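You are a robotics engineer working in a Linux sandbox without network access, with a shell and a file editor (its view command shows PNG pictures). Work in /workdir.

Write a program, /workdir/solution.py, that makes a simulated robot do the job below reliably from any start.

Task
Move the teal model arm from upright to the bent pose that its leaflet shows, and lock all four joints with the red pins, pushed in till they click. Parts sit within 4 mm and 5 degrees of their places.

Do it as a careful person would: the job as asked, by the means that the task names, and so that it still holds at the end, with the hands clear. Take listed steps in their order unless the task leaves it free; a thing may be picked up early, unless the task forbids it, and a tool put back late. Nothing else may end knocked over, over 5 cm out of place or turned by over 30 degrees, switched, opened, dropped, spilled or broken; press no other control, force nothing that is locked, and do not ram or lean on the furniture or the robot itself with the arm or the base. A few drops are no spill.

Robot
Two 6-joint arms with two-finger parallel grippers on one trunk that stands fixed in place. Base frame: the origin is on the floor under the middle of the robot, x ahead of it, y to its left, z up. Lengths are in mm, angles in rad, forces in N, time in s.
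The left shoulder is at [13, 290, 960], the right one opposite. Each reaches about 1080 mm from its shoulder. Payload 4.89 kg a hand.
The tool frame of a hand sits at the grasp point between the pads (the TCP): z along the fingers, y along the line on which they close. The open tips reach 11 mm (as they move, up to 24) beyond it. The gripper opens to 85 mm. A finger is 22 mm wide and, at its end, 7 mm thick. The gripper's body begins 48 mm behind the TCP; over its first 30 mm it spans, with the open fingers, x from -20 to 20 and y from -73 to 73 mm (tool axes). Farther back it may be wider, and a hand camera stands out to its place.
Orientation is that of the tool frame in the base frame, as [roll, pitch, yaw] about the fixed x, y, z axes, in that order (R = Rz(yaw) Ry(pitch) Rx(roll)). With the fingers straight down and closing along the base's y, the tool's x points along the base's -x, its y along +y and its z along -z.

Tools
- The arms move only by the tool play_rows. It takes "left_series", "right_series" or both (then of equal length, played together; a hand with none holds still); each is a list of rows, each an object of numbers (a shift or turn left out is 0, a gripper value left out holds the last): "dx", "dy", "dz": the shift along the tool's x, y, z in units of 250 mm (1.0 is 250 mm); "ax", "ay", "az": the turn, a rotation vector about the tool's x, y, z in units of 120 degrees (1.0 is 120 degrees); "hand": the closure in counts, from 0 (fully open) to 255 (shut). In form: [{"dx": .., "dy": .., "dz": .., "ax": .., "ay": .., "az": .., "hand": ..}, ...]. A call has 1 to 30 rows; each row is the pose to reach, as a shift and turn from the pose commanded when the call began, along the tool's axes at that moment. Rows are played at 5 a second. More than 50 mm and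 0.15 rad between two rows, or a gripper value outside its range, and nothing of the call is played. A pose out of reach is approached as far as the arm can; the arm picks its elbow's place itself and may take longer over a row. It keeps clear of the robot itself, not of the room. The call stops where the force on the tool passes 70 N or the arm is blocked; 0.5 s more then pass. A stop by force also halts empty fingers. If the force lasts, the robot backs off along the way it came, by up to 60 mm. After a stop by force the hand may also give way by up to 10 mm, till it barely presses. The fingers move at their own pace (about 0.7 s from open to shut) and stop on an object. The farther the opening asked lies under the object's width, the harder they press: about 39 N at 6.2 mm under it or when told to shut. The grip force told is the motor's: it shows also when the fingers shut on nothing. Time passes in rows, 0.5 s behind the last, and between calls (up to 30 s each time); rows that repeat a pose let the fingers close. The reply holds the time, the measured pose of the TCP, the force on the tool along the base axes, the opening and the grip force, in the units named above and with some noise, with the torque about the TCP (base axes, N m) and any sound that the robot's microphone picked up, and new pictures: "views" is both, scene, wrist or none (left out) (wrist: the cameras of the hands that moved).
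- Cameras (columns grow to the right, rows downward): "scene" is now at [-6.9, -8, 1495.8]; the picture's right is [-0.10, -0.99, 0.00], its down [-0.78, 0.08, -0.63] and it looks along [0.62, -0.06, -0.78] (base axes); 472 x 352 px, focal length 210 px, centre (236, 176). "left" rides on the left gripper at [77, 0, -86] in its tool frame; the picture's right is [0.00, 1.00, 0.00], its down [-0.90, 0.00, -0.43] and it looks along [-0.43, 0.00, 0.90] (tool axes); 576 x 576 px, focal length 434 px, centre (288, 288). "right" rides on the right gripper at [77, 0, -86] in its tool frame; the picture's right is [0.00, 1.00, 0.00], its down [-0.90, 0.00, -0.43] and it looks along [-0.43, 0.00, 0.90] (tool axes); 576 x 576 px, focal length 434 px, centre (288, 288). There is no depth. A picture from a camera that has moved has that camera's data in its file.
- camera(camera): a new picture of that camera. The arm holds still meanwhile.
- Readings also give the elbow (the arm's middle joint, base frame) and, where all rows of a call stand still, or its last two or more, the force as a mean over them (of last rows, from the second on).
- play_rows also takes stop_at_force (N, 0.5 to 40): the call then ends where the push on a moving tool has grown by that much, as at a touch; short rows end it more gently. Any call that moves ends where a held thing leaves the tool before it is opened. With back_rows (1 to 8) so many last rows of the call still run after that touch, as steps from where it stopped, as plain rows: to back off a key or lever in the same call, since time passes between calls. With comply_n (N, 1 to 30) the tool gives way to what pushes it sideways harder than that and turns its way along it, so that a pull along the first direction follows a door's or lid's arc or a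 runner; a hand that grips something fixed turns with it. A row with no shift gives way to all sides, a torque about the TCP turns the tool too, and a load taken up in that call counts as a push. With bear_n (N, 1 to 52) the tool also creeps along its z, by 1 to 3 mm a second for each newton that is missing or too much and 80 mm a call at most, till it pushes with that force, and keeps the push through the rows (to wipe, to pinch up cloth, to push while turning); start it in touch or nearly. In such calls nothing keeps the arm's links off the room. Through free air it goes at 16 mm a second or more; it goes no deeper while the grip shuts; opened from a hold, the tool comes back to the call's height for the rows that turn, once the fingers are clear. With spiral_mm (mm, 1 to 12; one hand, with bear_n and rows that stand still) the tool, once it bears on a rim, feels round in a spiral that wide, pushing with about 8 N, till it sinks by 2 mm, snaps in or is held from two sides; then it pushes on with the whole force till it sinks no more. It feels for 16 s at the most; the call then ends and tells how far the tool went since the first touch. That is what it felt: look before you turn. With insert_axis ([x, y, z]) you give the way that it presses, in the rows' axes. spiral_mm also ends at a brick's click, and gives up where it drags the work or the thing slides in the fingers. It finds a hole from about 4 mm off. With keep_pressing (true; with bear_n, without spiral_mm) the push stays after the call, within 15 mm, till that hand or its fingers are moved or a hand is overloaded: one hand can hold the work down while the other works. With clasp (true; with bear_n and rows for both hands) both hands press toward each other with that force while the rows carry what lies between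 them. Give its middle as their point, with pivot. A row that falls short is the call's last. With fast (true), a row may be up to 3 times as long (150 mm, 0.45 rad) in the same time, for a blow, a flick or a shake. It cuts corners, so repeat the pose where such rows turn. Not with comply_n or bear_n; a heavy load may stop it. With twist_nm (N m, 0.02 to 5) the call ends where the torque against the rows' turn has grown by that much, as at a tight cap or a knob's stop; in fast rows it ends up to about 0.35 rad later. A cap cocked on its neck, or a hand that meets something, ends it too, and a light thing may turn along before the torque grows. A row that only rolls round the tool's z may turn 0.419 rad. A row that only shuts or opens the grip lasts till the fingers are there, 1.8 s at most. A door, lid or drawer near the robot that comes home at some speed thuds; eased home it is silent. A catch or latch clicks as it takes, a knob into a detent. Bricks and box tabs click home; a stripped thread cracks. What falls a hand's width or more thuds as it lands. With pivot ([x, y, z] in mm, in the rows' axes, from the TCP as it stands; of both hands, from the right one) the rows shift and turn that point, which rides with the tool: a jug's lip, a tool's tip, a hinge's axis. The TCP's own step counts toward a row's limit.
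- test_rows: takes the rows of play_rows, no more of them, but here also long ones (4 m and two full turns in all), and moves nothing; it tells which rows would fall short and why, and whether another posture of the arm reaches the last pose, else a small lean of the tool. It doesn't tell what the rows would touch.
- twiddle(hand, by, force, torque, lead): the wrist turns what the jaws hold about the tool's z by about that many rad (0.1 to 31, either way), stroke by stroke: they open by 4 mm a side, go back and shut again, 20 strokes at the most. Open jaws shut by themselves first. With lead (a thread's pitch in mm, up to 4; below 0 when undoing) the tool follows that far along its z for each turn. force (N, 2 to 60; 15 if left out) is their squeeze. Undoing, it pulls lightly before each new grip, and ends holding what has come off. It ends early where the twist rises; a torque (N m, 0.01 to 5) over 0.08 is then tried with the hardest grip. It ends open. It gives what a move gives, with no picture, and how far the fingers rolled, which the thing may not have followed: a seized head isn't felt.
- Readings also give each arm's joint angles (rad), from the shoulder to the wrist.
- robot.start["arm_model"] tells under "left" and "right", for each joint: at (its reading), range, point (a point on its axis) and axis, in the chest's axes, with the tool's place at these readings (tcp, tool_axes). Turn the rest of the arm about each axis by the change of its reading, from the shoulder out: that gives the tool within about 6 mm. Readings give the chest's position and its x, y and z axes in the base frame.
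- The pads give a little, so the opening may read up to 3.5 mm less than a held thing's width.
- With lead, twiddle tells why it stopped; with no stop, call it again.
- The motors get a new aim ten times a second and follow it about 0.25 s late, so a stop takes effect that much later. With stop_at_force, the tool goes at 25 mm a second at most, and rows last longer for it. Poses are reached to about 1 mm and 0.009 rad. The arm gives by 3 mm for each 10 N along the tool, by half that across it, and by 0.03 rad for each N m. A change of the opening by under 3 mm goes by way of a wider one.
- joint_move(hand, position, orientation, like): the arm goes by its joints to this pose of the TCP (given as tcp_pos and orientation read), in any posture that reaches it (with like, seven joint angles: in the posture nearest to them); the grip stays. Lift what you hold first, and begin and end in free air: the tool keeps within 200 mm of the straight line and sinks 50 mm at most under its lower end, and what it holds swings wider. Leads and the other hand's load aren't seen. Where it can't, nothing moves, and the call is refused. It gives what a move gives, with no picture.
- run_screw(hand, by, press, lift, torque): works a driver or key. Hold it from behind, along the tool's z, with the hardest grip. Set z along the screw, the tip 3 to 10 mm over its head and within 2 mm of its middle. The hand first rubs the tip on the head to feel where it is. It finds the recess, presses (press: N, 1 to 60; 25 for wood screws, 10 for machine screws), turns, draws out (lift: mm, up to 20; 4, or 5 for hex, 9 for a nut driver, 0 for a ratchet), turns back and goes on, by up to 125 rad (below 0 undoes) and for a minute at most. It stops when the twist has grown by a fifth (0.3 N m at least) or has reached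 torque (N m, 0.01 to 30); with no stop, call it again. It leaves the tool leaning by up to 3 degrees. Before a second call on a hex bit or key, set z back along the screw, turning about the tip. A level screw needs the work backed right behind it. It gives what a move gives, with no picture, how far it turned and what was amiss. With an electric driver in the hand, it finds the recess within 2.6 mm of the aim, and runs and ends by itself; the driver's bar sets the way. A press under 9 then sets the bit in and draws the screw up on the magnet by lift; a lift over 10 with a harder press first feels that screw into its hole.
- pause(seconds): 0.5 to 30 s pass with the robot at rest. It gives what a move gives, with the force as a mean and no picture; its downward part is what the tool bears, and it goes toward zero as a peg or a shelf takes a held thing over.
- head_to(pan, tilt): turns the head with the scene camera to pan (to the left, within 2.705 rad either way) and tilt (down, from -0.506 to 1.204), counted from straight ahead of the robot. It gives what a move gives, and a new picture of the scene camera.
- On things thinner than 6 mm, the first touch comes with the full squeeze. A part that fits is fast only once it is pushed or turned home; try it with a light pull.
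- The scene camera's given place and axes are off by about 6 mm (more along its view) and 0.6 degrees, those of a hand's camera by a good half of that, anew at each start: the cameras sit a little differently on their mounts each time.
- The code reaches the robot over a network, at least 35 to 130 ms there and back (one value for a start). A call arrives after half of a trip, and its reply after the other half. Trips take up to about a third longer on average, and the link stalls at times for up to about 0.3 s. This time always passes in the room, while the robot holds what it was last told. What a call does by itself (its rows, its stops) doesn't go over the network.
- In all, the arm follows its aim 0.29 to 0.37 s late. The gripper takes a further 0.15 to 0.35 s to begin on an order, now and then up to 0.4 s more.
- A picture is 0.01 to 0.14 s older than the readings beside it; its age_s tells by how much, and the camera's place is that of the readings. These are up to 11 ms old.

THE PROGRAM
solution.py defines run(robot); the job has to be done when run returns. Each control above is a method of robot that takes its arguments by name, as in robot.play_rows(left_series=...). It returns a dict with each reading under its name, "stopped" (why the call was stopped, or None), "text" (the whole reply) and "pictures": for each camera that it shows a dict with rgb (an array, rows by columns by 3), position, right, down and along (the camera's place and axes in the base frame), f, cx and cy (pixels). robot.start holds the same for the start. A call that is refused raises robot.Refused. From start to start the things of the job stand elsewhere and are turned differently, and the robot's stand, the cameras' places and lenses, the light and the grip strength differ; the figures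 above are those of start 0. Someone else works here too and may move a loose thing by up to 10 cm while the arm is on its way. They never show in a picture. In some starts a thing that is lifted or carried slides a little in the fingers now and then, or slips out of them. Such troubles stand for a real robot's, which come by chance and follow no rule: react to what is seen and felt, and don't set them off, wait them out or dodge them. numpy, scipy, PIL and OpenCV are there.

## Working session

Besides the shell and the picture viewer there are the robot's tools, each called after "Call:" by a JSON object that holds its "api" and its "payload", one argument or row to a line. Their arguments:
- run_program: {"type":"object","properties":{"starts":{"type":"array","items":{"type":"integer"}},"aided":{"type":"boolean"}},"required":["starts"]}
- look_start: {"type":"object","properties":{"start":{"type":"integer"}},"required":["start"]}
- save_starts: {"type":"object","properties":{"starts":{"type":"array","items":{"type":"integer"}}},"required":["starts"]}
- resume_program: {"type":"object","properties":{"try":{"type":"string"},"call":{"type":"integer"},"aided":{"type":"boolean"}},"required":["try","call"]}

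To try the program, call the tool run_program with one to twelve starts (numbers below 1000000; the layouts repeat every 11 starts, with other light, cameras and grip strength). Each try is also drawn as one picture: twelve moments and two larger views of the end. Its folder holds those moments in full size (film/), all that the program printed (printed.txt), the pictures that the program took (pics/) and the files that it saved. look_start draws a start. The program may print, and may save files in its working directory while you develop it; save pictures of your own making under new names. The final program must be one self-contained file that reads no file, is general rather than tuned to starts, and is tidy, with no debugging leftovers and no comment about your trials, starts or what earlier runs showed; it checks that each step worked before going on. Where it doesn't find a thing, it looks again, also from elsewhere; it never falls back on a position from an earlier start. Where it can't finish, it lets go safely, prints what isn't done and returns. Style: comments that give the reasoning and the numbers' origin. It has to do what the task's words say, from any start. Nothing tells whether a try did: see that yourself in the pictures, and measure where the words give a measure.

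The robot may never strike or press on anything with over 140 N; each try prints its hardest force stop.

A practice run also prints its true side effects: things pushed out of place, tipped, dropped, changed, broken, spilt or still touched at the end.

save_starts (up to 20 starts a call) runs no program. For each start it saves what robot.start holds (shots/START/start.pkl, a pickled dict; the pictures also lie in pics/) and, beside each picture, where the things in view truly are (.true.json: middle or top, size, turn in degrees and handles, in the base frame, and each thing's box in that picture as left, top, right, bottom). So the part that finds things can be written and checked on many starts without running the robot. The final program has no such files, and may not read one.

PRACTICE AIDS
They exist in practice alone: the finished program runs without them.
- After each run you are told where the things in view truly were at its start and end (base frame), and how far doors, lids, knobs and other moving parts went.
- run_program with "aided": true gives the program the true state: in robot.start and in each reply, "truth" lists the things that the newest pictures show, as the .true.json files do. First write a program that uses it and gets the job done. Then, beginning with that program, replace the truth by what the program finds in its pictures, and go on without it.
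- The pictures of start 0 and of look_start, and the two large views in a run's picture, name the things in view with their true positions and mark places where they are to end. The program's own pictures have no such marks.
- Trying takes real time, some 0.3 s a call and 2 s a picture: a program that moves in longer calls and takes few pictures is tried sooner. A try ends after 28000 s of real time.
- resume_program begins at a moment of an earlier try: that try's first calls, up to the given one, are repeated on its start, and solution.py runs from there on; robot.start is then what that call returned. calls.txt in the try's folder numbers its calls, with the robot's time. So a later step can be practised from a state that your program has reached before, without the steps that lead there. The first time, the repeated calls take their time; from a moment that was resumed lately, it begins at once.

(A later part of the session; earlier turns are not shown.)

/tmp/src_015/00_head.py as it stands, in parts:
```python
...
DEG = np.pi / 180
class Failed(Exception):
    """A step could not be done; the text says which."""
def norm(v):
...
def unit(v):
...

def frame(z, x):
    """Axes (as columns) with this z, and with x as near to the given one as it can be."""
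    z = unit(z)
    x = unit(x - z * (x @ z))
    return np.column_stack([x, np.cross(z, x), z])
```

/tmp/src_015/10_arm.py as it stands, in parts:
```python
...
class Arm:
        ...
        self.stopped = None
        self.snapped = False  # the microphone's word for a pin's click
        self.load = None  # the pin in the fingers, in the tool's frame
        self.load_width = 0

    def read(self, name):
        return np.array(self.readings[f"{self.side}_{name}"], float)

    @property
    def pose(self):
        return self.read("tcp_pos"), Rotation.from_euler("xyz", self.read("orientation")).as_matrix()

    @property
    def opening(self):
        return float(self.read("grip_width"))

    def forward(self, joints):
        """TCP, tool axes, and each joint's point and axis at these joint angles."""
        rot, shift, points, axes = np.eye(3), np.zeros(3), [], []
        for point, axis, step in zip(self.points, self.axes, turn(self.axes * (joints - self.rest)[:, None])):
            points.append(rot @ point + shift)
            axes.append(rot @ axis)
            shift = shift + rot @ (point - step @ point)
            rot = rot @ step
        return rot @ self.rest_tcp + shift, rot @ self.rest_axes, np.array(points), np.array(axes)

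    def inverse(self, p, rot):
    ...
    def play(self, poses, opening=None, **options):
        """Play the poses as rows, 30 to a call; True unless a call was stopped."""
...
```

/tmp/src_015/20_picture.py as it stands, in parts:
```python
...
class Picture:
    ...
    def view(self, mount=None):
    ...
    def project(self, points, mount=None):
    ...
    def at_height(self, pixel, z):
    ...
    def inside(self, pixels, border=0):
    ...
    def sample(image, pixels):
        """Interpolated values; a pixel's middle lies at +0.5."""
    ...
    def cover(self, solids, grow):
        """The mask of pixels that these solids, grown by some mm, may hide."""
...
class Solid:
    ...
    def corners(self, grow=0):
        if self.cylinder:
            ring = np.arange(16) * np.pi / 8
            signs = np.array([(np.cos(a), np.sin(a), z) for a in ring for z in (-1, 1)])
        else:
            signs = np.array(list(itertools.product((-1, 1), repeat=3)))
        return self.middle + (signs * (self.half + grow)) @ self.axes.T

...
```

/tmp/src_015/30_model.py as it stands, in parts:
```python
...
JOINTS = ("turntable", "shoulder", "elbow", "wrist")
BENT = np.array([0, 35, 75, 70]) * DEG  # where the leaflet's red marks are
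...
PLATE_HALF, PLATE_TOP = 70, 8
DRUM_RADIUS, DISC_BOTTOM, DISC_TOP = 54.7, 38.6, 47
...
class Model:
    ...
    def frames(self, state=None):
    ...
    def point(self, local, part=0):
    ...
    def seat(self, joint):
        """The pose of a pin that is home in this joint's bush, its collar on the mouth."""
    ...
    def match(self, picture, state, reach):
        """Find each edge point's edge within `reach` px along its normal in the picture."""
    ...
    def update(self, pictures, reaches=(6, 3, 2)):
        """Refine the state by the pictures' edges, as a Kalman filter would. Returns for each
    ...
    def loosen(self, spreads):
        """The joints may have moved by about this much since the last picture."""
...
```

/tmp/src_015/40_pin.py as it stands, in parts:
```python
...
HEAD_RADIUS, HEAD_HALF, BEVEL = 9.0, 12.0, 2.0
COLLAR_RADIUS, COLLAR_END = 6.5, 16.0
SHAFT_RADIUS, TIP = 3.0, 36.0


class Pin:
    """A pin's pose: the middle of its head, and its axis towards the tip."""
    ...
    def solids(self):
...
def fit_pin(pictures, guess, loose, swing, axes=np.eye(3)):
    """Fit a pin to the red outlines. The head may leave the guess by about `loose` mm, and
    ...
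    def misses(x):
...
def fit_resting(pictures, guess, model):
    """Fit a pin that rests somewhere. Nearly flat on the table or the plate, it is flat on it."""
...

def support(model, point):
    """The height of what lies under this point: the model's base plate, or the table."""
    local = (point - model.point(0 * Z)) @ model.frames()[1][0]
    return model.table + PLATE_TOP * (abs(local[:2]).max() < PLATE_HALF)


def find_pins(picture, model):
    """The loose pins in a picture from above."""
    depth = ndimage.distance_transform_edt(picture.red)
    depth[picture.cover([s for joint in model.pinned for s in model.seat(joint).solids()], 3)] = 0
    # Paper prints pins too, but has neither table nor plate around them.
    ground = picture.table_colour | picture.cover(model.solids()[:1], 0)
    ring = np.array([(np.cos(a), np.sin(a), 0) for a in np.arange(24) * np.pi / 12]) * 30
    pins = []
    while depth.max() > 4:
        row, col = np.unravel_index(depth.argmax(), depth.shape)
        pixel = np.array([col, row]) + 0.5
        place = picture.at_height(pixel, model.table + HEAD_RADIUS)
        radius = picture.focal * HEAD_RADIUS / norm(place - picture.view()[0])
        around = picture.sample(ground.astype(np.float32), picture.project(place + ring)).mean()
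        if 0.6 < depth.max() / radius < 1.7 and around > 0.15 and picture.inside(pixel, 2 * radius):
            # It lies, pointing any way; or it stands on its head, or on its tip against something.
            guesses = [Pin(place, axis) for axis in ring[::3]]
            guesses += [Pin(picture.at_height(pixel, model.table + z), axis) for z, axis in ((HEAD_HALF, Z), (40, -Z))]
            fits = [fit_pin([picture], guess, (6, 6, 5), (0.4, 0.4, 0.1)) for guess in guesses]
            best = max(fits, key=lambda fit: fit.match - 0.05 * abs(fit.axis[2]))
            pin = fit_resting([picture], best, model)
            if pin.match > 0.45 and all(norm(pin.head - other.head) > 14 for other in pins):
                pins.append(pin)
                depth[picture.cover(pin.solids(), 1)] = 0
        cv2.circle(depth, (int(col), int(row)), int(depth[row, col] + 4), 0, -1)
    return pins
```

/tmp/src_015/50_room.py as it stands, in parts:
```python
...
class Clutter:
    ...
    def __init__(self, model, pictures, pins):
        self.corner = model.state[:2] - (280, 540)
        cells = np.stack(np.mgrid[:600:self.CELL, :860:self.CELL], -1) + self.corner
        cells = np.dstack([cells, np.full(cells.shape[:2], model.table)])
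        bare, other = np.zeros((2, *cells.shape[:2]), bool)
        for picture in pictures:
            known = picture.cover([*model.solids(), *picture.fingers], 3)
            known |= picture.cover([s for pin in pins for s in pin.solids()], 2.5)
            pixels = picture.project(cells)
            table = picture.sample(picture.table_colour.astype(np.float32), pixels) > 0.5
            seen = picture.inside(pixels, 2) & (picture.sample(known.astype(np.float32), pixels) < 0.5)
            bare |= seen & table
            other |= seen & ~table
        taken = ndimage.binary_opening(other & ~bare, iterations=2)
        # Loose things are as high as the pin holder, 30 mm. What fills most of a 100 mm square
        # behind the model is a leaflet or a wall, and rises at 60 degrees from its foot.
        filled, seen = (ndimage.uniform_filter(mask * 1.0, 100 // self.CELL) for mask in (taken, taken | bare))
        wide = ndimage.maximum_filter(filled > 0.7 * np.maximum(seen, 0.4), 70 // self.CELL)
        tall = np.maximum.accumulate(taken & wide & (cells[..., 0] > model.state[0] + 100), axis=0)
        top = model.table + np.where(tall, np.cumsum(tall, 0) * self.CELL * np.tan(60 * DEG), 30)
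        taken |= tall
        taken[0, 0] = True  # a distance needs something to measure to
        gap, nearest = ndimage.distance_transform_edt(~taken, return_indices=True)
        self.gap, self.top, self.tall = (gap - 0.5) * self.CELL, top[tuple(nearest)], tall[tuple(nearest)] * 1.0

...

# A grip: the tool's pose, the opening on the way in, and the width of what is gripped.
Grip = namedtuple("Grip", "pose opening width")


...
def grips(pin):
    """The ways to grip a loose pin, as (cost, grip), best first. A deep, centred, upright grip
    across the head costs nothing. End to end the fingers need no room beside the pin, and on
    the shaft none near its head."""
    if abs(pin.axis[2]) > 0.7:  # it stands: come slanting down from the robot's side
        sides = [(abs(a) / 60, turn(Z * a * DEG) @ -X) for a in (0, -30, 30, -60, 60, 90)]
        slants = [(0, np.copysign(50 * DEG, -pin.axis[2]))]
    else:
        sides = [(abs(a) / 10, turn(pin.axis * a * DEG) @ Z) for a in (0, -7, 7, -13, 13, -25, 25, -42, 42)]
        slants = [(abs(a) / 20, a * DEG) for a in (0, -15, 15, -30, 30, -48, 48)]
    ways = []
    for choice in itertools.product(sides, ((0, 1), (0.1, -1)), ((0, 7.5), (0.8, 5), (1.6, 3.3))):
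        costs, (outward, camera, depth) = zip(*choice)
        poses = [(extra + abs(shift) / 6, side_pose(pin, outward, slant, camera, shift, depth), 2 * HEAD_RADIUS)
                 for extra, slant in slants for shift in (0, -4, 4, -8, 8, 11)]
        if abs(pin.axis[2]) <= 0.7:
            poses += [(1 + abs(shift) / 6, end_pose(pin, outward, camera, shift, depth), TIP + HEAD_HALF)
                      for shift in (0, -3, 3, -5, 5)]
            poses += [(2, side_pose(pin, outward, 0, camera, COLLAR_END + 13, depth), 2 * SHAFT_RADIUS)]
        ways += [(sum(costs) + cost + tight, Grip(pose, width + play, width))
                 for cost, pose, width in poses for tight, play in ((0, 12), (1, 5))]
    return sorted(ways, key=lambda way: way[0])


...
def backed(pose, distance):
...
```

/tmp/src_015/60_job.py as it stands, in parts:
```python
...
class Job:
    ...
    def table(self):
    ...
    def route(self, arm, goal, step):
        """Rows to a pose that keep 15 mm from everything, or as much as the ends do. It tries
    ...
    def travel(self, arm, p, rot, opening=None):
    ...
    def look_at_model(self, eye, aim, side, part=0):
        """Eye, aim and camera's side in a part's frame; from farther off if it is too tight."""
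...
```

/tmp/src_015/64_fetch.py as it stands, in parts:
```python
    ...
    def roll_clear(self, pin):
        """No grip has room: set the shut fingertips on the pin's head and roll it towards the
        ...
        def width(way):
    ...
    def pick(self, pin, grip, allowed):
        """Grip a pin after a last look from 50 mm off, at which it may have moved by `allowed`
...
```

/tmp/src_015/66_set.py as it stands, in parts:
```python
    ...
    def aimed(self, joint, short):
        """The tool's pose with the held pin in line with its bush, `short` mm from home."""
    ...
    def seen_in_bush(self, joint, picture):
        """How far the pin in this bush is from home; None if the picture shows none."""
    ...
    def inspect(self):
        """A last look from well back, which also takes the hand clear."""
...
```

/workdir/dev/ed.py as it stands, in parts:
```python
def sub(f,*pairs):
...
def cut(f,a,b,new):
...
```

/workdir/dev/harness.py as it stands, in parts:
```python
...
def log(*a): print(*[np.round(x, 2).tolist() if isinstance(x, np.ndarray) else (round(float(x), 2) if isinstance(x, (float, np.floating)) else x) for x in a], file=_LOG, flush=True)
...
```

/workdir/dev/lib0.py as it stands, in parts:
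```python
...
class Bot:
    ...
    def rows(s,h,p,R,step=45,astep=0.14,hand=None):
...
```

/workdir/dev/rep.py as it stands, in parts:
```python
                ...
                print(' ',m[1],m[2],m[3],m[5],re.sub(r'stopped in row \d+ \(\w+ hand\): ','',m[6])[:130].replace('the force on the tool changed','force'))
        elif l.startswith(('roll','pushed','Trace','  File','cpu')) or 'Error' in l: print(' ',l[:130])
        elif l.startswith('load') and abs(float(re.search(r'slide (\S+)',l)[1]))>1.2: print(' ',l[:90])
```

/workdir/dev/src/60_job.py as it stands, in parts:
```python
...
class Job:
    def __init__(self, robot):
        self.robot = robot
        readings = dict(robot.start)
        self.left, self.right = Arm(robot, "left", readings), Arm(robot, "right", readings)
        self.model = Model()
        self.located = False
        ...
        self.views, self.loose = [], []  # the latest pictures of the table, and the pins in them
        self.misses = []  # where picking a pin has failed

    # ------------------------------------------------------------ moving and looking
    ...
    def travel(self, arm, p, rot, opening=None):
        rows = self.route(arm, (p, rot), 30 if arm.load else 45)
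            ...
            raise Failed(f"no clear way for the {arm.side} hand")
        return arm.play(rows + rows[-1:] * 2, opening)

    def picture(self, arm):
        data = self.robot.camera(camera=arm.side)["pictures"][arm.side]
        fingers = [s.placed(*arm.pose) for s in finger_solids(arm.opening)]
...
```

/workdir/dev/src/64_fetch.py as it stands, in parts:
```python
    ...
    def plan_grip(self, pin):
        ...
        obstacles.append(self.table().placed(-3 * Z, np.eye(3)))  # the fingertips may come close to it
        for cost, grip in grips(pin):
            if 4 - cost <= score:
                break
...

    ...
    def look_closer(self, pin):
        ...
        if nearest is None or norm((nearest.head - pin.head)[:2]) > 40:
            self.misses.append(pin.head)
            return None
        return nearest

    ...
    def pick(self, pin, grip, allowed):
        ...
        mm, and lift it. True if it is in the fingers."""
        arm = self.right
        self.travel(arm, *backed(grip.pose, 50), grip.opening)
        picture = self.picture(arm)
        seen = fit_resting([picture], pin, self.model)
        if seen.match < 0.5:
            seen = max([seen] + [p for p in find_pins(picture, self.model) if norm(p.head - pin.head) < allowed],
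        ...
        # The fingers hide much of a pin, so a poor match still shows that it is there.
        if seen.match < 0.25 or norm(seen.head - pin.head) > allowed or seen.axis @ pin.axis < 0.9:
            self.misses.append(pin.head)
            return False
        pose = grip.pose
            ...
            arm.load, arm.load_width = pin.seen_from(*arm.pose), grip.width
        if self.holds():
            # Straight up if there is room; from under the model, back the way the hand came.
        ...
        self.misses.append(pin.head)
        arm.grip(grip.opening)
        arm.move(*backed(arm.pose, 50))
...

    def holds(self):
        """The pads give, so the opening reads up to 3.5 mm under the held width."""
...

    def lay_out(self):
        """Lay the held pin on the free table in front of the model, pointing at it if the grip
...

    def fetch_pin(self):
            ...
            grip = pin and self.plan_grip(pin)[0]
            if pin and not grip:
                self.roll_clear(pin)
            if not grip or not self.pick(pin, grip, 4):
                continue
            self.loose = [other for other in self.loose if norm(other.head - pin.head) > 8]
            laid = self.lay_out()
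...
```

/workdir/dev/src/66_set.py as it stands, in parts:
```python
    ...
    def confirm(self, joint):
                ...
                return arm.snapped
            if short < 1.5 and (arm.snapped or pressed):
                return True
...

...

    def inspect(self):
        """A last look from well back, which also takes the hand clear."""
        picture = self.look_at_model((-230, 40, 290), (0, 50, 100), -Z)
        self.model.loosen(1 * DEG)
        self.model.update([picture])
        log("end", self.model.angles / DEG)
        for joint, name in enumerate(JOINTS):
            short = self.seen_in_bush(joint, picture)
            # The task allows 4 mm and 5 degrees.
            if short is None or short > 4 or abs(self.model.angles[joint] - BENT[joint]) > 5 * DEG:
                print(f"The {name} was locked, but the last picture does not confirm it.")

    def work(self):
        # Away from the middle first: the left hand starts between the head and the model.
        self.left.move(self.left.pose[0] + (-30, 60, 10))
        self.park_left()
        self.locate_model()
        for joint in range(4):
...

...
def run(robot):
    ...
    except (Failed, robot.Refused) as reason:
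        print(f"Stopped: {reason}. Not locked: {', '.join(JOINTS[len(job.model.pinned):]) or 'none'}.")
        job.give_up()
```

```bash
cd /workdir/dev; python - <<'EOF'
from ed import *
cut('src/40_pin.py','def support',None,'''def support(model, point):
    """The height of what lies under this point: the turntable, the base plate, or the table."""
    local = (point - model.point(0 * Z)) @ model.frames()[1][0]
    if norm(local[:2]) < DRUM_RADIUS and local[2] > DISC_TOP / 2:
        return model.table + DISC_TOP
    return model.table + PLATE_TOP * (abs(local[:2]).max() < PLATE_HALF)


def pin_at(picture, pixel, floor, model):
    """The best fit to a red patch over a floor of this height. The pin lies, pointing any way,
    on the floor or on the holder; or it stands on its head, or on its tip against something."""
    def fitted(height, axis):
        return fit_pin([picture], Pin(picture.at_height(pixel, floor + height), axis), (6, 6, 5), (0.4, 0.4, 0.1))

    lying = max((fitted(HEAD_RADIUS, axis) for axis in circle(8)), key=lambda fit: fit.match)
    others = [fitted(HOLDER_TOP + HEAD_RADIUS, lying.axis * (1, 1, 0)), fitted(HEAD_HALF, Z), fitted(TIP + 4, -Z)]
    return fit_resting([picture], max([lying] + others, key=lambda fit: fit.match + 0.08 * (fit is lying)), model)


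def find_pins(picture, model):
    """The loose pins in a picture from above, widest red patch first."""
    depth = ndimage.distance_transform_edt(picture.red)
    depth[picture.cover([s for joint in model.pinned for s in model.seat(joint).solids()], 3)] = 0
    # Paper prints pins too, but has neither table nor plate around them.
    ground = (picture.table_colour | picture.cover(model.solids()[:1], 0)) * 1.0
    pins = []
    while depth.max() > 4:
        row, col = np.unravel_index(depth.argmax(), depth.shape)
        pixel = np.array([col, row]) + 0.5
        floor = max(support(model, picture.at_height(pixel, model.table + top + HEAD_RADIUS)) for top in (0, DISC_TOP))
        place = picture.at_height(pixel, floor + HEAD_RADIUS)
        radius = picture.focal * HEAD_RADIUS / norm(place - picture.view()[0])
        around = picture.sample(ground, picture.project(place + 40 * circle(24))).mean()
        if 0.6 < depth.max() / radius < 1.7 and around > 0.15 and picture.inside(pixel, 2 * radius):
            pin = pin_at(picture, pixel, floor, model)
            if pin.match > 0.45 and all(norm(pin.head - other.head) > 14 for other in pins):
                pins.append(pin)
                depth[picture.cover(pin.solids(), 1)] = 0
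        cv2.circle(depth, (int(col), int(row)), int(depth[row, col] + 4), 0, -1)
    return pins


''')
sub('src/40_pin.py',("SHAFT_RADIUS, TIP = 3.0, 36.0\n","SHAFT_RADIUS, TIP = 3.0, 36.0\nHOLDER_TOP = 28  # the pin holder is the highest loose thing on the table\n"))
sub('src/00_head.py',("def frame(z, x):","""def circle(count):
    \"\"\"Level unit vectors, evenly spread.\"\"\"
    angles = np.arange(count) * 2 * np.pi / count
    return np.c_[np.cos(angles), np.sin(angles), 0 * angles]


def frame(z, x):"""))
sub('src/20_picture.py',("""            ring = np.arange(16) * np.pi / 8
            signs = np.array([(np.cos(a), np.sin(a), z) for a in ring for z in (-1, 1)])
""","""            signs = np.r_[circle(16) - Z, circle(16) + Z]
"""))
sub('src/50_room.py',("# Loose things are as high as the pin holder, 30 mm. What","# Loose things are taken to be as high as the holder. What"),("* np.tan(60 * DEG), 30)","* np.tan(60 * DEG), HOLDER_TOP + 2)"))
sub('src/64_fetch.py',("""        for cost, grip in grips(pin):
            if 4 - cost""","""        ways = [(cost + 2 * sum(map(grip.resembles, self.failed_grips)), grip) for cost, grip in grips(pin)]
        for cost, grip in sorted(ways, key=lambda way: way[0]):
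            if 4 - cost"""),
("""        arm = self.right
        self.travel(arm, *backed(grip.pose, 50), grip.opening)
        picture""","""        arm = self.right
        if not self.route(arm, backed(grip.pose, 50), 45):
            return False
        self.travel(arm, *backed(grip.pose, 50), grip.opening)
        picture"""),
("""seen.axis @ pin.axis < 0.9:
            self.misses.append(pin.head)
""","""seen.axis @ pin.axis < 0.9:
"""),
("""        self.misses.append(pin.head)
        arm.grip(grip.opening)""","""        arm.grip(grip.opening)"""),
("""            if pin and not grip:
                self.roll_clear(pin)
            if not grip or not self.pick(pin, grip, 4):
                continue
""","""            if not grip:
                if pin:
                    self.roll_clear(pin)
                continue
            if not self.pick(pin, grip, 4):
                self.failed_grips.append(grip)
                continue
"""))
sub('src/50_room.py',('''# A grip: the tool's pose, the opening on the way in, and the width of what is gripped.
Grip = namedtuple("Grip", "pose opening width")
''','''class Grip(namedtuple("Grip", "pose opening width")):
    """The tool's pose, the opening on the way in, and the width of what is gripped."""

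    def resembles(self, other):
        (p, rot), (q, other_rot) = self.pose, other.pose
        return self.width == other.width and norm(p - q) < 12 and rot[:, 2] @ other_rot[:, 2] > np.cos(12 * DEG)
'''),("as (cost, grip), best first. A deep","as (cost, grip). A deep"),("    return sorted(ways, key=lambda way: way[0])\n","    return ways\n"))
sub('src/60_job.py',("""        self.misses = []  # where picking a pin has failed
""","""        self.misses = []  # where a pin was not confirmed, or could not be reached
        self.failed_grips = []
"""),("""        return arm.play(rows + rows[-1:] * 2, opening)
""","""        arm.play(rows + rows[-1:] * 2, opening)
        if norm(arm.pose[0] - p) > 10 and not arm.lost:
            raise Failed(f"the {arm.side} arm was held up on its way ({arm.stopped})")
"""))
sub('src/10_arm.py',("""    def forward(self""","""    @property
    def lost(self):
        return "left the tool" in (self.stopped or "")

    def holds(self):
        \"\"\"Whether the pin is still there; the opening reads up to 3.5 mm under the held width.\"\"\"
        if self.lost or not -4 < self.opening - self.load_width < 2.5:
            self.load = None
        return self.load is not None

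    def forward(self"""))
cut('src/64_fetch.py','    def holds(self):','    def lay_out','')
sub('src/64_fetch.py',("self.holds()","arm.holds()")); sub('src/66_set.py',("self.holds()","arm.holds()"),
("            if short < 1.5 and (arm.snapped or pressed):","            if short < 2.2 and (arm.snapped or pressed):  # the picture is good to 1.5 mm"))
cut('src/66_set.py','    def inspect(self):','    def work','''    def inspect(self):
        """A last look from well back, which also takes the hand clear. The task allows 4 mm
        and 5 degrees."""
        doubtful = range(4)
        for eye in ((-230, 40, 290), (-170, -60, 250), (-170, 130, 260)):
            picture = self.look_at_model(eye, (0, 50, 100), -Z)
            self.model.loosen(1 * DEG)
            self.model.update([picture])
            log("end", self.model.angles / DEG)
            shorts = {joint: self.seen_in_bush(joint, picture) for joint in doubtful}
            doubtful = [joint for joint, short in shorts.items()
                        if short is None or short > 4 or abs(self.model.angles[joint] - BENT[joint]) > 5 * DEG]
            if not doubtful:
                return
        raise Failed(f"the last pictures do not show the {JOINTS[doubtful[0]]} locked at its mark")

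''')
sub('src/66_set.py',("""        print(f"Stopped: {reason}. Not locked: {', '.join(JOINTS[len(job.model.pinned):]) or 'none'}.")""",
"""        print(f"Stopped: {reason}. Joints still to lock: {', '.join(JOINTS[len(job.model.pinned):]) or 'none'}.")"""))
EOF
cat > exp3.py <<'EOF'


# ---- practice only: let go of pins on purpose, and stop pushing half way, to exercise recovery
_insert = Job.insert; _tries = {}
def _ins(self, joint):
    arm = self.right; n = _tries[joint] = _tries.get(joint, 0) + 1
    rng = np.random.default_rng(int(abs(arm.pose[0]).sum() * 1000))
    if n == 1:
        self.travel(arm, *self.aimed(joint, 55))
        if arm.holds(): arm.move(*self.aimed(joint, rng.uniform(23, 45)))
        log('DROP', joint); arm.grip(32); arm.move(*backed(arm.pose, 30)); return False
    if n == 2 and PARTIAL:
        mv = arm.move
        def move(p, rot=None, **k):
            if k.get('stop_at_force') == 18: p = arm.pose[0] + unit(p - arm.pose[0]) * 5; log('PARTIAL', joint)
            return mv(p, rot, **k)
        arm.move = move
        try: return _insert(self, joint)
        finally: del arm.move
    return _insert(self, joint)
Job.insert = _ins
PARTIAL = True
EOF
sh build.sh exp3.py; sed -i "s/('roll','pushed'/('roll','DROP','PARTIAL','pushed'/" rep.py; python t9.py 015_start9 0 9 10 11
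```

```text
[(array([ 536., -219.,  762.]), array([-0.01,  0.03, -1.  ]), np.float64(0.97)), (array([ 712., -102.,  729.]), array([ 0.32, -0.95,  0.  ]), np.float64(0.97)), (array([ 498., -165.,  729.]), array([0.85, 0.52, 0.  ]), np.float64(0.77)), (array([ 738., -242.,  729.]), array([-0.85, -0.53, -0.  ]), np.float64(0.88))]
[(array([ 738., -242.,  729.]), array([-0.85, -0.53,  0.  ]), np.float64(0.86)), (array([ 711., -102.,  729.]), array([ 0.32, -0.95, -0.  ]), np.float64(0.67))]
[(array([ 737., -242.,  729.]), array([-0.84, -0.55,  0.  ]), np.float64(0.75))]
[ 737.47 -241.51  729.42] (Grip(pose=(array([ 737.5 , -241.49,  746.22]), array([[-0.84, -0.55, -0.  ],
       [-0.55,  0.84, -0.  ],
       [ 0.  ,  0.  , -1.  ]])), opening=30.0, width=18.0), 4.0)
[ 711.23 -101.74  729.33] (Grip(pose=(array([ 711.24, -101.75,  746.13]), array([[ 0.32, -0.95, -0.  ],
       [-0.95, -0.32,  0.  ],
       [-0.  ,  0.  , -1.  ]])), opening=30.0, width=18.0), 4.0)
[ 536.3  -218.89  762.16] (Grip(pose=(array([ 519.9 , -219.51,  780.51]), array([[-0.77,  0.  ,  0.64],
       [ 0.02,  1.  ,  0.03],
       [-0.64,  0.03, -0.77]])), opening=30.0, width=18.0), 2.666666666666667)
[ 498.15 -165.47  729.32] (Grip(pose=(array([ 508.37, -159.2 ,  742.99]), array([[ 0.52, -0.85,  0.  ],
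       [-0.85, -0.52,  0.  ],
       [ 0.  , -0.  , -1.  ]])), opening=60.0, width=48.0), 3.0)
```

Call:
{"api": "run_program", "payload": {
  "starts": [11,12,13],
  "aided": true
}}

```text
start 11: the program ran to its end; ended at 1218 s after 480 calls; force stops 0; side effects: ma pin3 on the floor; picture: runs/016_start11/film.png
truly, at the start (base frame, mm): lock pin middle [504.0, -207.0, 729.0], turned -91.0 degrees; lock pin middle [723.0, -267.0, 729.0], turned -11.0 degrees; lock pin middle [647.0, -247.0, 729.0], turned 173.0 degrees; lock pin middle [574.0, -242.0, 729.0], turned -105.0 degrees; model arm hand middle [648.0, -12.0, 1010.0], turned to -0.0 degrees (shut -15.0, open 90.0); model arm forearm middle [656.0, -4.0, 952.0], turned to -0.0 degrees (shut -15.0, open 95.0); model arm upper link middle [664.0, 3.0, 869.0], turned to -0.0 degrees (shut -15.0, open 55.0); model arm turntable middle [664.0, 4.0, 779.0], turned to 45.0 degrees (shut -20.0, open 65.0); backup battery middle [585.0, 275.0, 748.0], turned -87.0 degrees; fuse packet middle [490.0, 270.0, 748.0], turned -95.0 degrees; pin holder middle [645.0, -170.0, 734.0], turned -90.0 degrees; servo motor middle [397.0, 275.0, 749.0], turned -84.0 degrees
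truly, at the end (base frame, mm): lock pin middle [621.0, -36.0, 774.0], turned 136.0 degrees; lock pin middle [656.0, 9.0, 828.0], turned -90.0 degrees; lock pin middle [655.0, -27.0, 776.0], turned 22.0 degrees; lock pin middle [318.0, 2291.0, 9.0], turned -106.0 degrees; model arm upper link middle [667.0, 30.0, 858.0], turned to 35.1 degrees (shut -15.0, open 55.0); model arm turntable middle [668.0, -5.0, 779.0], turned to 0.0 degrees (shut -20.0, open 65.0); model arm forearm middle [657.0, 99.0, 858.0], turned to 75.2 degrees (shut -15.0, open 95.0); pin holder middle [645.0, -170.0, 734.0], turned -90.0 degrees; model arm hand middle [645.0, 154.0, 838.0], turned to 0.1 degrees (shut -15.0, open 90.0); backup battery middle [585.0, 275.0, 748.0], turned -87.0 degrees; fuse packet middle [490.0, 270.0, 748.0], turned -95.0 degrees; leaflet middle [867.0, -257.0, 853.0], turned -91.0 degrees; servo motor middle [397.0, 275.0, 749.0], turned -84.0 degrees; brown mailer right inner wall middle [446.0, 366.0, 741.0], turned to 0.0 degrees (shut 90.0, open 0.0); brown mailer right wall top middle [446.0, 400.0, 741.0], turned to 0.0 degrees (shut 90.0, open 0.0); brown mailer right outer wall middle [446.0, 435.0, 741.0], turned to -0.0 degrees (shut 90.0, open 0.0)
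truly, parts that move: model arm hand turns from -15 (shut) to 90 (open) degrees: -0 at the start, -0 to 0.1 on the way, 0.1 at the end; model arm forearm turns from -15 (shut) to 95 (open) degrees: -0 at the start, -0 to 75.2 on the way, 75.2 at the end; model arm upper link turns from -15 (shut) to 55 (open) degrees: -0 at the start, -0.2 to 35.2 on the way, 35.1 at the end; model arm turntable turns from -20 (shut) to 65 (open) degrees: 45 at the start, -0.5 to 45.4 on the way, 0 at the end; brown mailer right inner wall turns from 90 (shut) to 0 (open) degrees: 0 at the start, 0 to 0 on the way, 0 at the end; brown mailer right wall top turns from 90 (shut) to 0 (open) degrees: 0 at the start, 0 to 0 on the way, 0 at the end; brown mailer right outer wall turns from 90 (shut) to 0 (open) degrees: -0 at the start, -0 to -0 on the way, -0 at the end; brown mailer right back ear turns from 90 (shut) to 0 (open) degrees: 0 at the start, 0 to 0 on the way, 0 at the end
Stopped: no pin could be picked up. Joints still to lock: elbow, wrist.

start 12: the program ran to its end; ended at 1020 s after 353 calls; force stops 0; side effects: none; picture: runs/016_start12/film.png
truly, at the start (base frame, mm): lock pin middle [592.0, -123.0, 729.0], turned 109.0 degrees; lock pin middle [522.0, -184.0, 729.0], turned -7.0 degrees; lock pin middle [646.0, -256.0, 729.0], turned 37.0 degrees; lock pin middle [582.0, -279.0, 729.0], turned -56.0 degrees; model arm hand middle [648.0, -12.0, 1010.0], turned to -0.0 degrees (shut -15.0, open 90.0); model arm forearm middle [656.0, -4.0, 952.0], turned to -0.0 degrees (shut -15.0, open 95.0); model arm upper link middle [664.0, 3.0, 869.0], turned to -0.0 degrees (shut -15.0, open 55.0); model arm turntable middle [664.0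, 4.0, 779.0], turned to 45.0 degrees (shut -20.0, open 65.0); backup battery middle [585.0, 275.0, 748.0], turned -87.0 degrees; fuse packet middle [490.0, 270.0, 748.0], turned -95.0 degrees; servo motor middle [397.0, 275.0, 749.0], turned -84.0 degrees; pin holder middle [645.0, -170.0, 734.0], turned -90.0 degrees; brown mailer right inner wall middle [446.0, 366.0, 741.0], turned to 0.0 degrees (shut 90.0, open 0.0); brown mailer right wall top middle [446.0, 400.0, 741.0], turned to 0.0 degrees (shut 90.0, open 0.0); leaflet middle [870.0, -230.0, 853.0], turned -90.0 degrees; brown mailer right back ear middle [534.0, 445.0, 741.0], turned to 0.0 degrees (shut 90.0, open 0.0)
truly, at the end (base frame, mm): lock pin middle [656.0, 9.0, 828.0], turned -90.0 degrees; lock pin middle [629.0, 10.0, 776.0], turned -91.0 degrees; lock pin middle [662.0, -32.0, 776.0], turned -168.0 degrees; lock pin middle [621.0, -36.0, 774.0], turned 132.0 degrees; model arm upper link middle [667.0, 30.0, 858.0], turned to 35.1 degrees (shut -15.0, open 55.0); model arm turntable middle [668.0, -5.0, 779.0], turned to -0.3 degrees (shut -20.0, open 65.0); model arm forearm middle [657.0, 99.0, 858.0], turned to 75.4 degrees (shut -15.0, open 95.0); pin holder middle [645.0, -170.0, 734.0], turned -90.0 degrees; model arm hand middle [646.0, 154.0, 838.0], turned to 0.1 degrees (shut -15.0, open 90.0); leaflet middle [870.0, -230.0, 853.0], turned -90.0 degrees; backup battery middle [585.0, 275.0, 748.0], turned -87.0 degrees; brown mailer right inner wall middle [446.0, 366.0, 741.0], turned to 0.0 degrees (shut 90.0, open 0.0); fuse packet middle [490.0, 270.0, 748.0], turned -95.0 degrees; brown mailer right wall top middle [446.0, 400.0, 741.0], turned to 0.0 degrees (shut 90.0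, open 0.0); servo motor middle [397.0, 275.0, 749.0], turned -84.0 degrees; brown mailer right outer wall middle [446.0, 435.0, 741.0], turned to -0.0 degrees (shut 90.0, open 0.0)
truly, parts that move: model arm hand turns from -15 (shut) to 90 (open) degrees: -0 at the start, -0 to 0.1 on the way, 0.1 at the end; model arm forearm turns from -15 (shut) to 95 (open) degrees: -0 at the start, -0 to 75.4 on the way, 75.4 at the end; model arm upper link turns from -15 (shut) to 55 (open) degrees: -0 at the start, -0.2 to 35.3 on the way, 35.1 at the end; model arm turntable turns from -20 (shut) to 65 (open) degrees: 45 at the start, -0.8 to 45 on the way, -0.3 at the end; brown mailer right inner wall turns from 90 (shut) to 0 (open) degrees: 0 at the start, 0 to 0 on the way, 0 at the end; brown mailer right wall top turns from 90 (shut) to 0 (open) degrees: 0 at the start, 0 to 0 on the way, 0 at the end; brown mailer right back ear turns from 90 (shut) to 0 (open) degrees: 0 at the start, 0 to 0 on the way, 0 at the end; brown mailer right outer wall turns from 90 (shut) to 0 (open) degrees: -0 at the start, -0 to -0 on the way, -0 at the end
Stopped: no pin could be picked up. Joints still to lock: elbow, wrist.

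start 13: the program ran to its end; ended at 683 s after 285 calls; force stops 0; side effects: none; picture: runs/016_start13/film.png
truly, at the start (base frame, mm): lock pin middle [720.0, -110.0, 729.0], turned -99.0 degrees; lock pin middle [591.0, -286.0, 729.0], turned 123.0 degrees; lock pin middle [737.0, -258.0, 729.0], turned -109.0 degrees; lock pin middle [641.0, -230.0, 729.0], turned 78.0 degrees; model arm hand middle [648.0, -12.0, 1010.0], turned to -0.0 degrees (shut -15.0, open 90.0); model arm forearm middle [656.0, -4.0, 952.0], turned to -0.0 degrees (shut -15.0, open 95.0); model arm upper link middle [664.0, 3.0, 869.0], turned to -0.0 degrees (shut -15.0, open 55.0); model arm turntable middle [664.0, 4.0, 779.0], turned to 45.0 degrees (shut -20.0, open 65.0); pin holder middle [645.0, -170.0, 734.0], turned -90.0 degrees; backup battery middle [585.0, 275.0, 748.0], turned -87.0 degrees; fuse packet middle [490.0, 270.0, 748.0], turned -95.0 degrees; servo motor middle [397.0, 275.0, 749.0], turned -84.0 degrees; brown mailer right inner wall middle [446.0, 366.0, 741.0], turned to 0.0 degrees (shut 90.0, open 0.0)
truly, at the end (base frame, mm): lock pin middle [620.0, 11.0, 776.0], turned -82.0 degrees; lock pin middle [621.0, -36.0, 774.0], turned 51.0 degrees; lock pin middle [656.0, 9.0, 828.0], turned -91.0 degrees; lock pin middle [565.0, -91.0, 729.0], turned -4.0 degrees; model arm upper link middle [667.0, 30.0, 858.0], turned to 35.1 degrees (shut -15.0, open 55.0); model arm turntable middle [668.0, -5.0, 779.0], turned to -0.4 degrees (shut -20.0, open 65.0); model arm forearm middle [658.0, 99.0, 858.0], turned to 75.3 degrees (shut -15.0, open 95.0); pin holder middle [645.0, -170.0, 734.0], turned -90.0 degrees; model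 arm hand middle [646.0, 154.0, 838.0], turned to 0.1 degrees (shut -15.0, open 90.0); fuse packet middle [490.0, 270.0, 748.0], turned -95.0 degrees; backup battery middle [585.0, 275.0, 748.0], turned -87.0 degrees; servo motor middle [397.0, 275.0, 749.0], turned -84.0 degrees; brown mailer right inner wall middle [446.0, 366.0, 741.0], turned to 0.0 degrees (shut 90.0, open 0.0); brown mailer right wall top middle [446.0, 400.0, 741.0], turned to 0.0 degrees (shut 90.0, open 0.0); brown mailer right outer wall middle [446.0, 435.0, 741.0], turned to -0.0 degrees (shut 90.0, open 0.0); brown mailer right back ear middle [534.0, 445.0, 741.0], turned to 0.0 degrees (shut 90.0, open 0.0)
truly, parts that move: model arm hand turns from -15 (shut) to 90 (open) degrees: -0 at the start, -0 to 0.1 on the way, 0.1 at the end; model arm forearm turns from -15 (shut) to 95 (open) degrees: -0 at the start, -0 to 75.3 on the way, 75.3 at the end; model arm upper link turns from -15 (shut) to 55 (open) degrees: -0 at the start, -0 to 35.2 on the way, 35.1 at the end; model arm turntable turns from -20 (shut) to 65 (open) degrees: 45 at the start, -0.5 to 45.2 on the way, -0.4 at the end; brown mailer right inner wall turns from 90 (shut) to 0 (open) degrees: 0 at the start, 0 to 0 on the way, 0 at the end; brown mailer right wall top turns from 90 (shut) to 0 (open) degrees: 0 at the start, 0 to 0 on the way, 0 at the end; brown mailer right back ear turns from 90 (shut) to 0 (open) degrees: 0 at the start, 0 to 0 on the way, 0 at the end; brown mailer right outer wall turns from 90 (shut) to 0 (open) degrees: -0 at the start, -0 to -0 on the way, -0 at the end
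Stopped: no free place to lay a pin. Joints still to lock: elbow, wrist.
While letting go: no free place to lay a pin
```

```bash
cd /workdir/dev; python rep.py 016; cat > trk.py <<'EOF'
import sys,re,glob
prev=None
for l in open(glob.glob('/workdir/runs/'+sys.argv[1]+'*')[0]+'/log.txt'):
    if ' pic ' in l:
        s=[x for x in re.findall(r'\((.*?)\)',l) if not re.match(r'62[01],-3[56],774|65[56],9,828|64[56],67,870',x)]; new=[x for x in s if x.split()[0] not in (prev or set())]
        prev=(prev or set())|{x.split()[0] for x in s}
        if new and 'check_load' not in l: print(l.split()[0],l.split()[2],l.split()[4].split('<')[0],new)
    elif l.startswith(('DROP','roll','PART')): print(l.strip())
    elif l.startswith('pick') and 'open 32' not in l: print('  pick',re.findall(r'\[.*?\]',l)[0],l[l.index(' open')-5:].strip())
EOF
for i in 11 12 13; do echo == $i; python trk.py 016_start$i | grep -v 'pick \[.(5[0-2][0-9],-[0-9]*,729'; done
```

```text
== 016_start11 Stopped: no pin could be picked up. Joints still to lock: elbow, wrist.
  #45 r pick 0.0 the held thing left the tool;
  DROP 0
  #106 r travel 0.0 the held thing left the tool;
  #147 r insert 18.3 force
  #148 r insert 17.8 it sank and bears again, or i the right tool went since the first touch: [-4.7, -6.2, -18.8]
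  PARTIAL 0
  load [-5.38, 0.0, 20.12] [0.65, -0.0, 0.76] slide -1.94 0.57 [10, 28, 2, 0, 0] [-0.13, -0.
  pushed 1.66
  #194 r insert 17.6 force
  #195 r insert 17.6 it sank and bears again, or i the right tool went since the first touch: [-1.0, 1.1, -4.7]
  pushed 0.65
  #198 r grip 30.8  heard: snap
  DROP 1
  PARTIAL 1
  pushed 8.98
  #303 r press_home 0.1 the force on the tool change heard: snap
  DROP 2
  #363 r grip 31.6  heard: thud, thud
  #364 r _ins 31.6  heard: thud
  #476 r pick 0.0 the held thing left the tool;
  cpu 287.05
== 016_start12 Stopped: no pin could be picked up. Joints still to lock: elbow, wrist.
  DROP 0
  load [-5.01, 0.0, 19.32] [0.64, 0.0, 0.76] slide 1.74 0.48 [10, 54, 19, 0, 0] [-0.03, -0.1
  #105 r insert 17.7 force
  #106 r insert 17.7 it sank and bears again, or i the right tool went since the first touch: [-6.8, -3.4, -20.3]
  PARTIAL 0
  load [-3.89, 0.0, 20.65] [0.64, 0.0, 0.76] slide -3.04 0.36 [10, 28, 0, 0, 0] [0.07, -0.18
  pushed 0.94
  DROP 1
  PARTIAL 1
  pushed 8.09
  #252 r press_home 0.1  heard: snap
  cpu 254.57
== 016_start13 Stopped: no free place to lay a pin. Joints still to lock: elbow, wrist.
While letting go: no free place to lay a pin
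  DROP 0
  #102 r insert 18.0 force
  #103 r insert 17.6 it sank and bears again, or i the right tool went since the first touch: [-5.1, -4.1, -19.5]
  PARTIAL 0
  load [-5.52, -0.0, 20.35] [0.64, -0.0, 0.77] slide -2.34 0.43 [10, 29, 1, 0, 0] [-0.09, 0.
  pushed 1.43
  load [-4.49, 0.0, 19.99] [0.64, -0.0, 0.77] slide 1.29 0.49 [10, 55, 19, 0, 0] [-0.18, 0.0
  DROP 1
  PARTIAL 1
  pushed 8.33
  #246 r press_home 0.0  heard: snap
  cpu 124.54
== 11
#3 0 sight_turntable ['504,-207,729 y-91 t90', '723,-267,729 y-11 t90', '647,-247,729 y173 t90', '574,-242,729 y-105 t90']
  pick [648.78, -235.24, 729.71] ] 0.8 open 30.0 tool z [-0.0, -0.0, -1.0]
#47 13 look_down ['640,-290,729 y175 t90']
#51 15 look_down ['676,-338,729 y32 t90']
  pick [669.83, -327.64, 729.75] 0.87 open 30.0 tool z [0.0, -0.0, -1.0]
#73 20 pick ['521,-16,729 y90 t90']
DROP 0
#86 21 look_at_model ['620,-36,789 y-143 t4']
  pick [720.37, -278.84, 729.68] ] 0.8 open 30.0 tool z [0.0, 0.0, -1.0]
#108 26 look_down ['698,-204,742 y11 t135']
  pick [562.42, -238.57, 729.67] 0.84 open 30.0 tool z [0.0, -0.0, -1.0]
#134 32 pick ['521,-8,729 y-90 t90']
PARTIAL 0
#153 35 confirm ['595,-94,729 y-90 t90']
  pick [492.77, -207.42, 729.54] 0.85 open 30.0 tool z [0.0, -0.0, -1.0]
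#182 41 pick ['519,-8,729 y-90 t90']
#200 44 confirm ['647,-23,776 y137 t86']
#211 46 bend ['645,-31,775 y169 t75']
  pick [583.28, -93.89, 729.41] ] 0.9 open 60.0 tool z [0.0, -0.0, -1.0]
#240 53 pick ['523,-13,729 y-89 t90']
DROP 1
#253 54 look_at_model ['476,35,729 y-109 t90']
  pick [700.93, -213.72, 736.72] 0.87 open 30.0 tool z [0.17, 0.28, -0.94]
#279 59 pick ['516,-99,729 y-94 t90']
PARTIAL 1
#306 63 confirm ['656,9,827 y-91 t91', '644,-32,775 y173 t77']
  pick [486.93, 30.36, 729.27] 0.94 open 30.0 tool z [-0.0, 0.0, -1.0]
#353 73 pick ['522,-16,729 y92 t90']
DROP 2
#366 74 look_at_model ['318,2291,9 y-106 t90']
  pick [653.48, -26.07, 776.18] 0.48 open 30.0 tool z [0.53, 0.11, -0.84]
== 12
#3 0 sight_turntable ['592,-123,729 y109 t90', '522,-184,729 y-7 t90', '646,-256,729 y37 t90', '582,-279,729 y-56 t90']
  pick [653.05, -265.12, 729.17] 0.89 open 30.0 tool z [-0.0, 0.0, -1.0]
#53 13 pick ['521,71,729 y-90 t90']
DROP 0
#66 14 look_at_model ['620,-37,789 y147 t4']
  pick [572.6, -285.03, 729.25] 0.82 open 30.0 tool z [0.0, 0.0, -1.0]
#89 19 pick ['521,67,729 y-90 t90']
PARTIAL 0
#111 22 confirm ['664,-32,776 y8 t90', '580,-60,731 y-102 t94']
  pick [568.43, -59.89, 729.1] ] 1.0 open 30.0 tool z [0.0, -0.0, -1.0]
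#134 28 pick ['523,-19,729 y-90 t90']
#160 32 bend ['662,-32,776 y-168 t90']
  pick [520.53, -195.71, 728.86] 0.86 open 30.0 tool z [0.0, 0.0, -1.0]
#190 39 pick ['523,68,729 y-90 t90']
DROP 1
#202 40 look_at_model ['629,10,776 y-91 t90']
  pick [603.67, -118.89, 728.75] 0.92 open 60.0 tool z [-0.0, -0.0, -1.0]
#233 48 pick ['522,-10,729 y-90 t90']
PARTIAL 1
#249 51 confirm ['648,9,827 y-91 t93']
#255 52 confirm ['656,9,827 y-90 t91']
#263 54 bend ['661,-32,776 y-168 t90']
== 13
#3 0 sight_turntable ['720,-110,729 y-99 t90', '591,-286,729 y123 t90', '737,-258,729 y-109 t90', '641,-230,729 y78 t90']
#34 11 look_down ['647,-329,729 y-174 t90']
  pick [646.6, -317.23, 729.43] 0.88 open 30.0 tool z [0.0, -0.0, -1.0]
#55 16 pick ['521,-13,729 y-90 t90']
DROP 0
#67 17 look_at_model ['622,-35,789 y107 t4']
  pick [653.15, -233.07, 729.41] 0.87 open 30.0 tool z [-0.0, 0.0, -1.0]
#91 22 pick ['522,-10,729 y-90 t90']
PARTIAL 0
#108 25 confirm ['657,-32,776 y33 t90', '569,-34,744 y-72 t180']
  pick [600.93, -279.83, 729.45] 0.85 open 30.0 tool z [-0.0, -0.0, -1.0]
#133 31 pick ['521,-21,729 y-90 t90']
  pick [708.74, -107.77, 729.3] 0.89 open 30.0 tool z [0.0, -0.0, -1.0]
#191 42 pick ['522,-19,729 y-90 t90']
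DROP 1
#203 43 look_at_model ['620,11,776 y-82 t91']
  pick [663.49, -41.84, 776.23] 0.56 open 60.0 tool z [0.19, 0.12, -0.97]
#228 48 pick ['521,-95,729 y-90 t90']
PARTIAL 1
  pick [568.99, -33.59, 734.18] ] 0.7 open 30.0 tool z [0.64, 0.01, -0.77]
```

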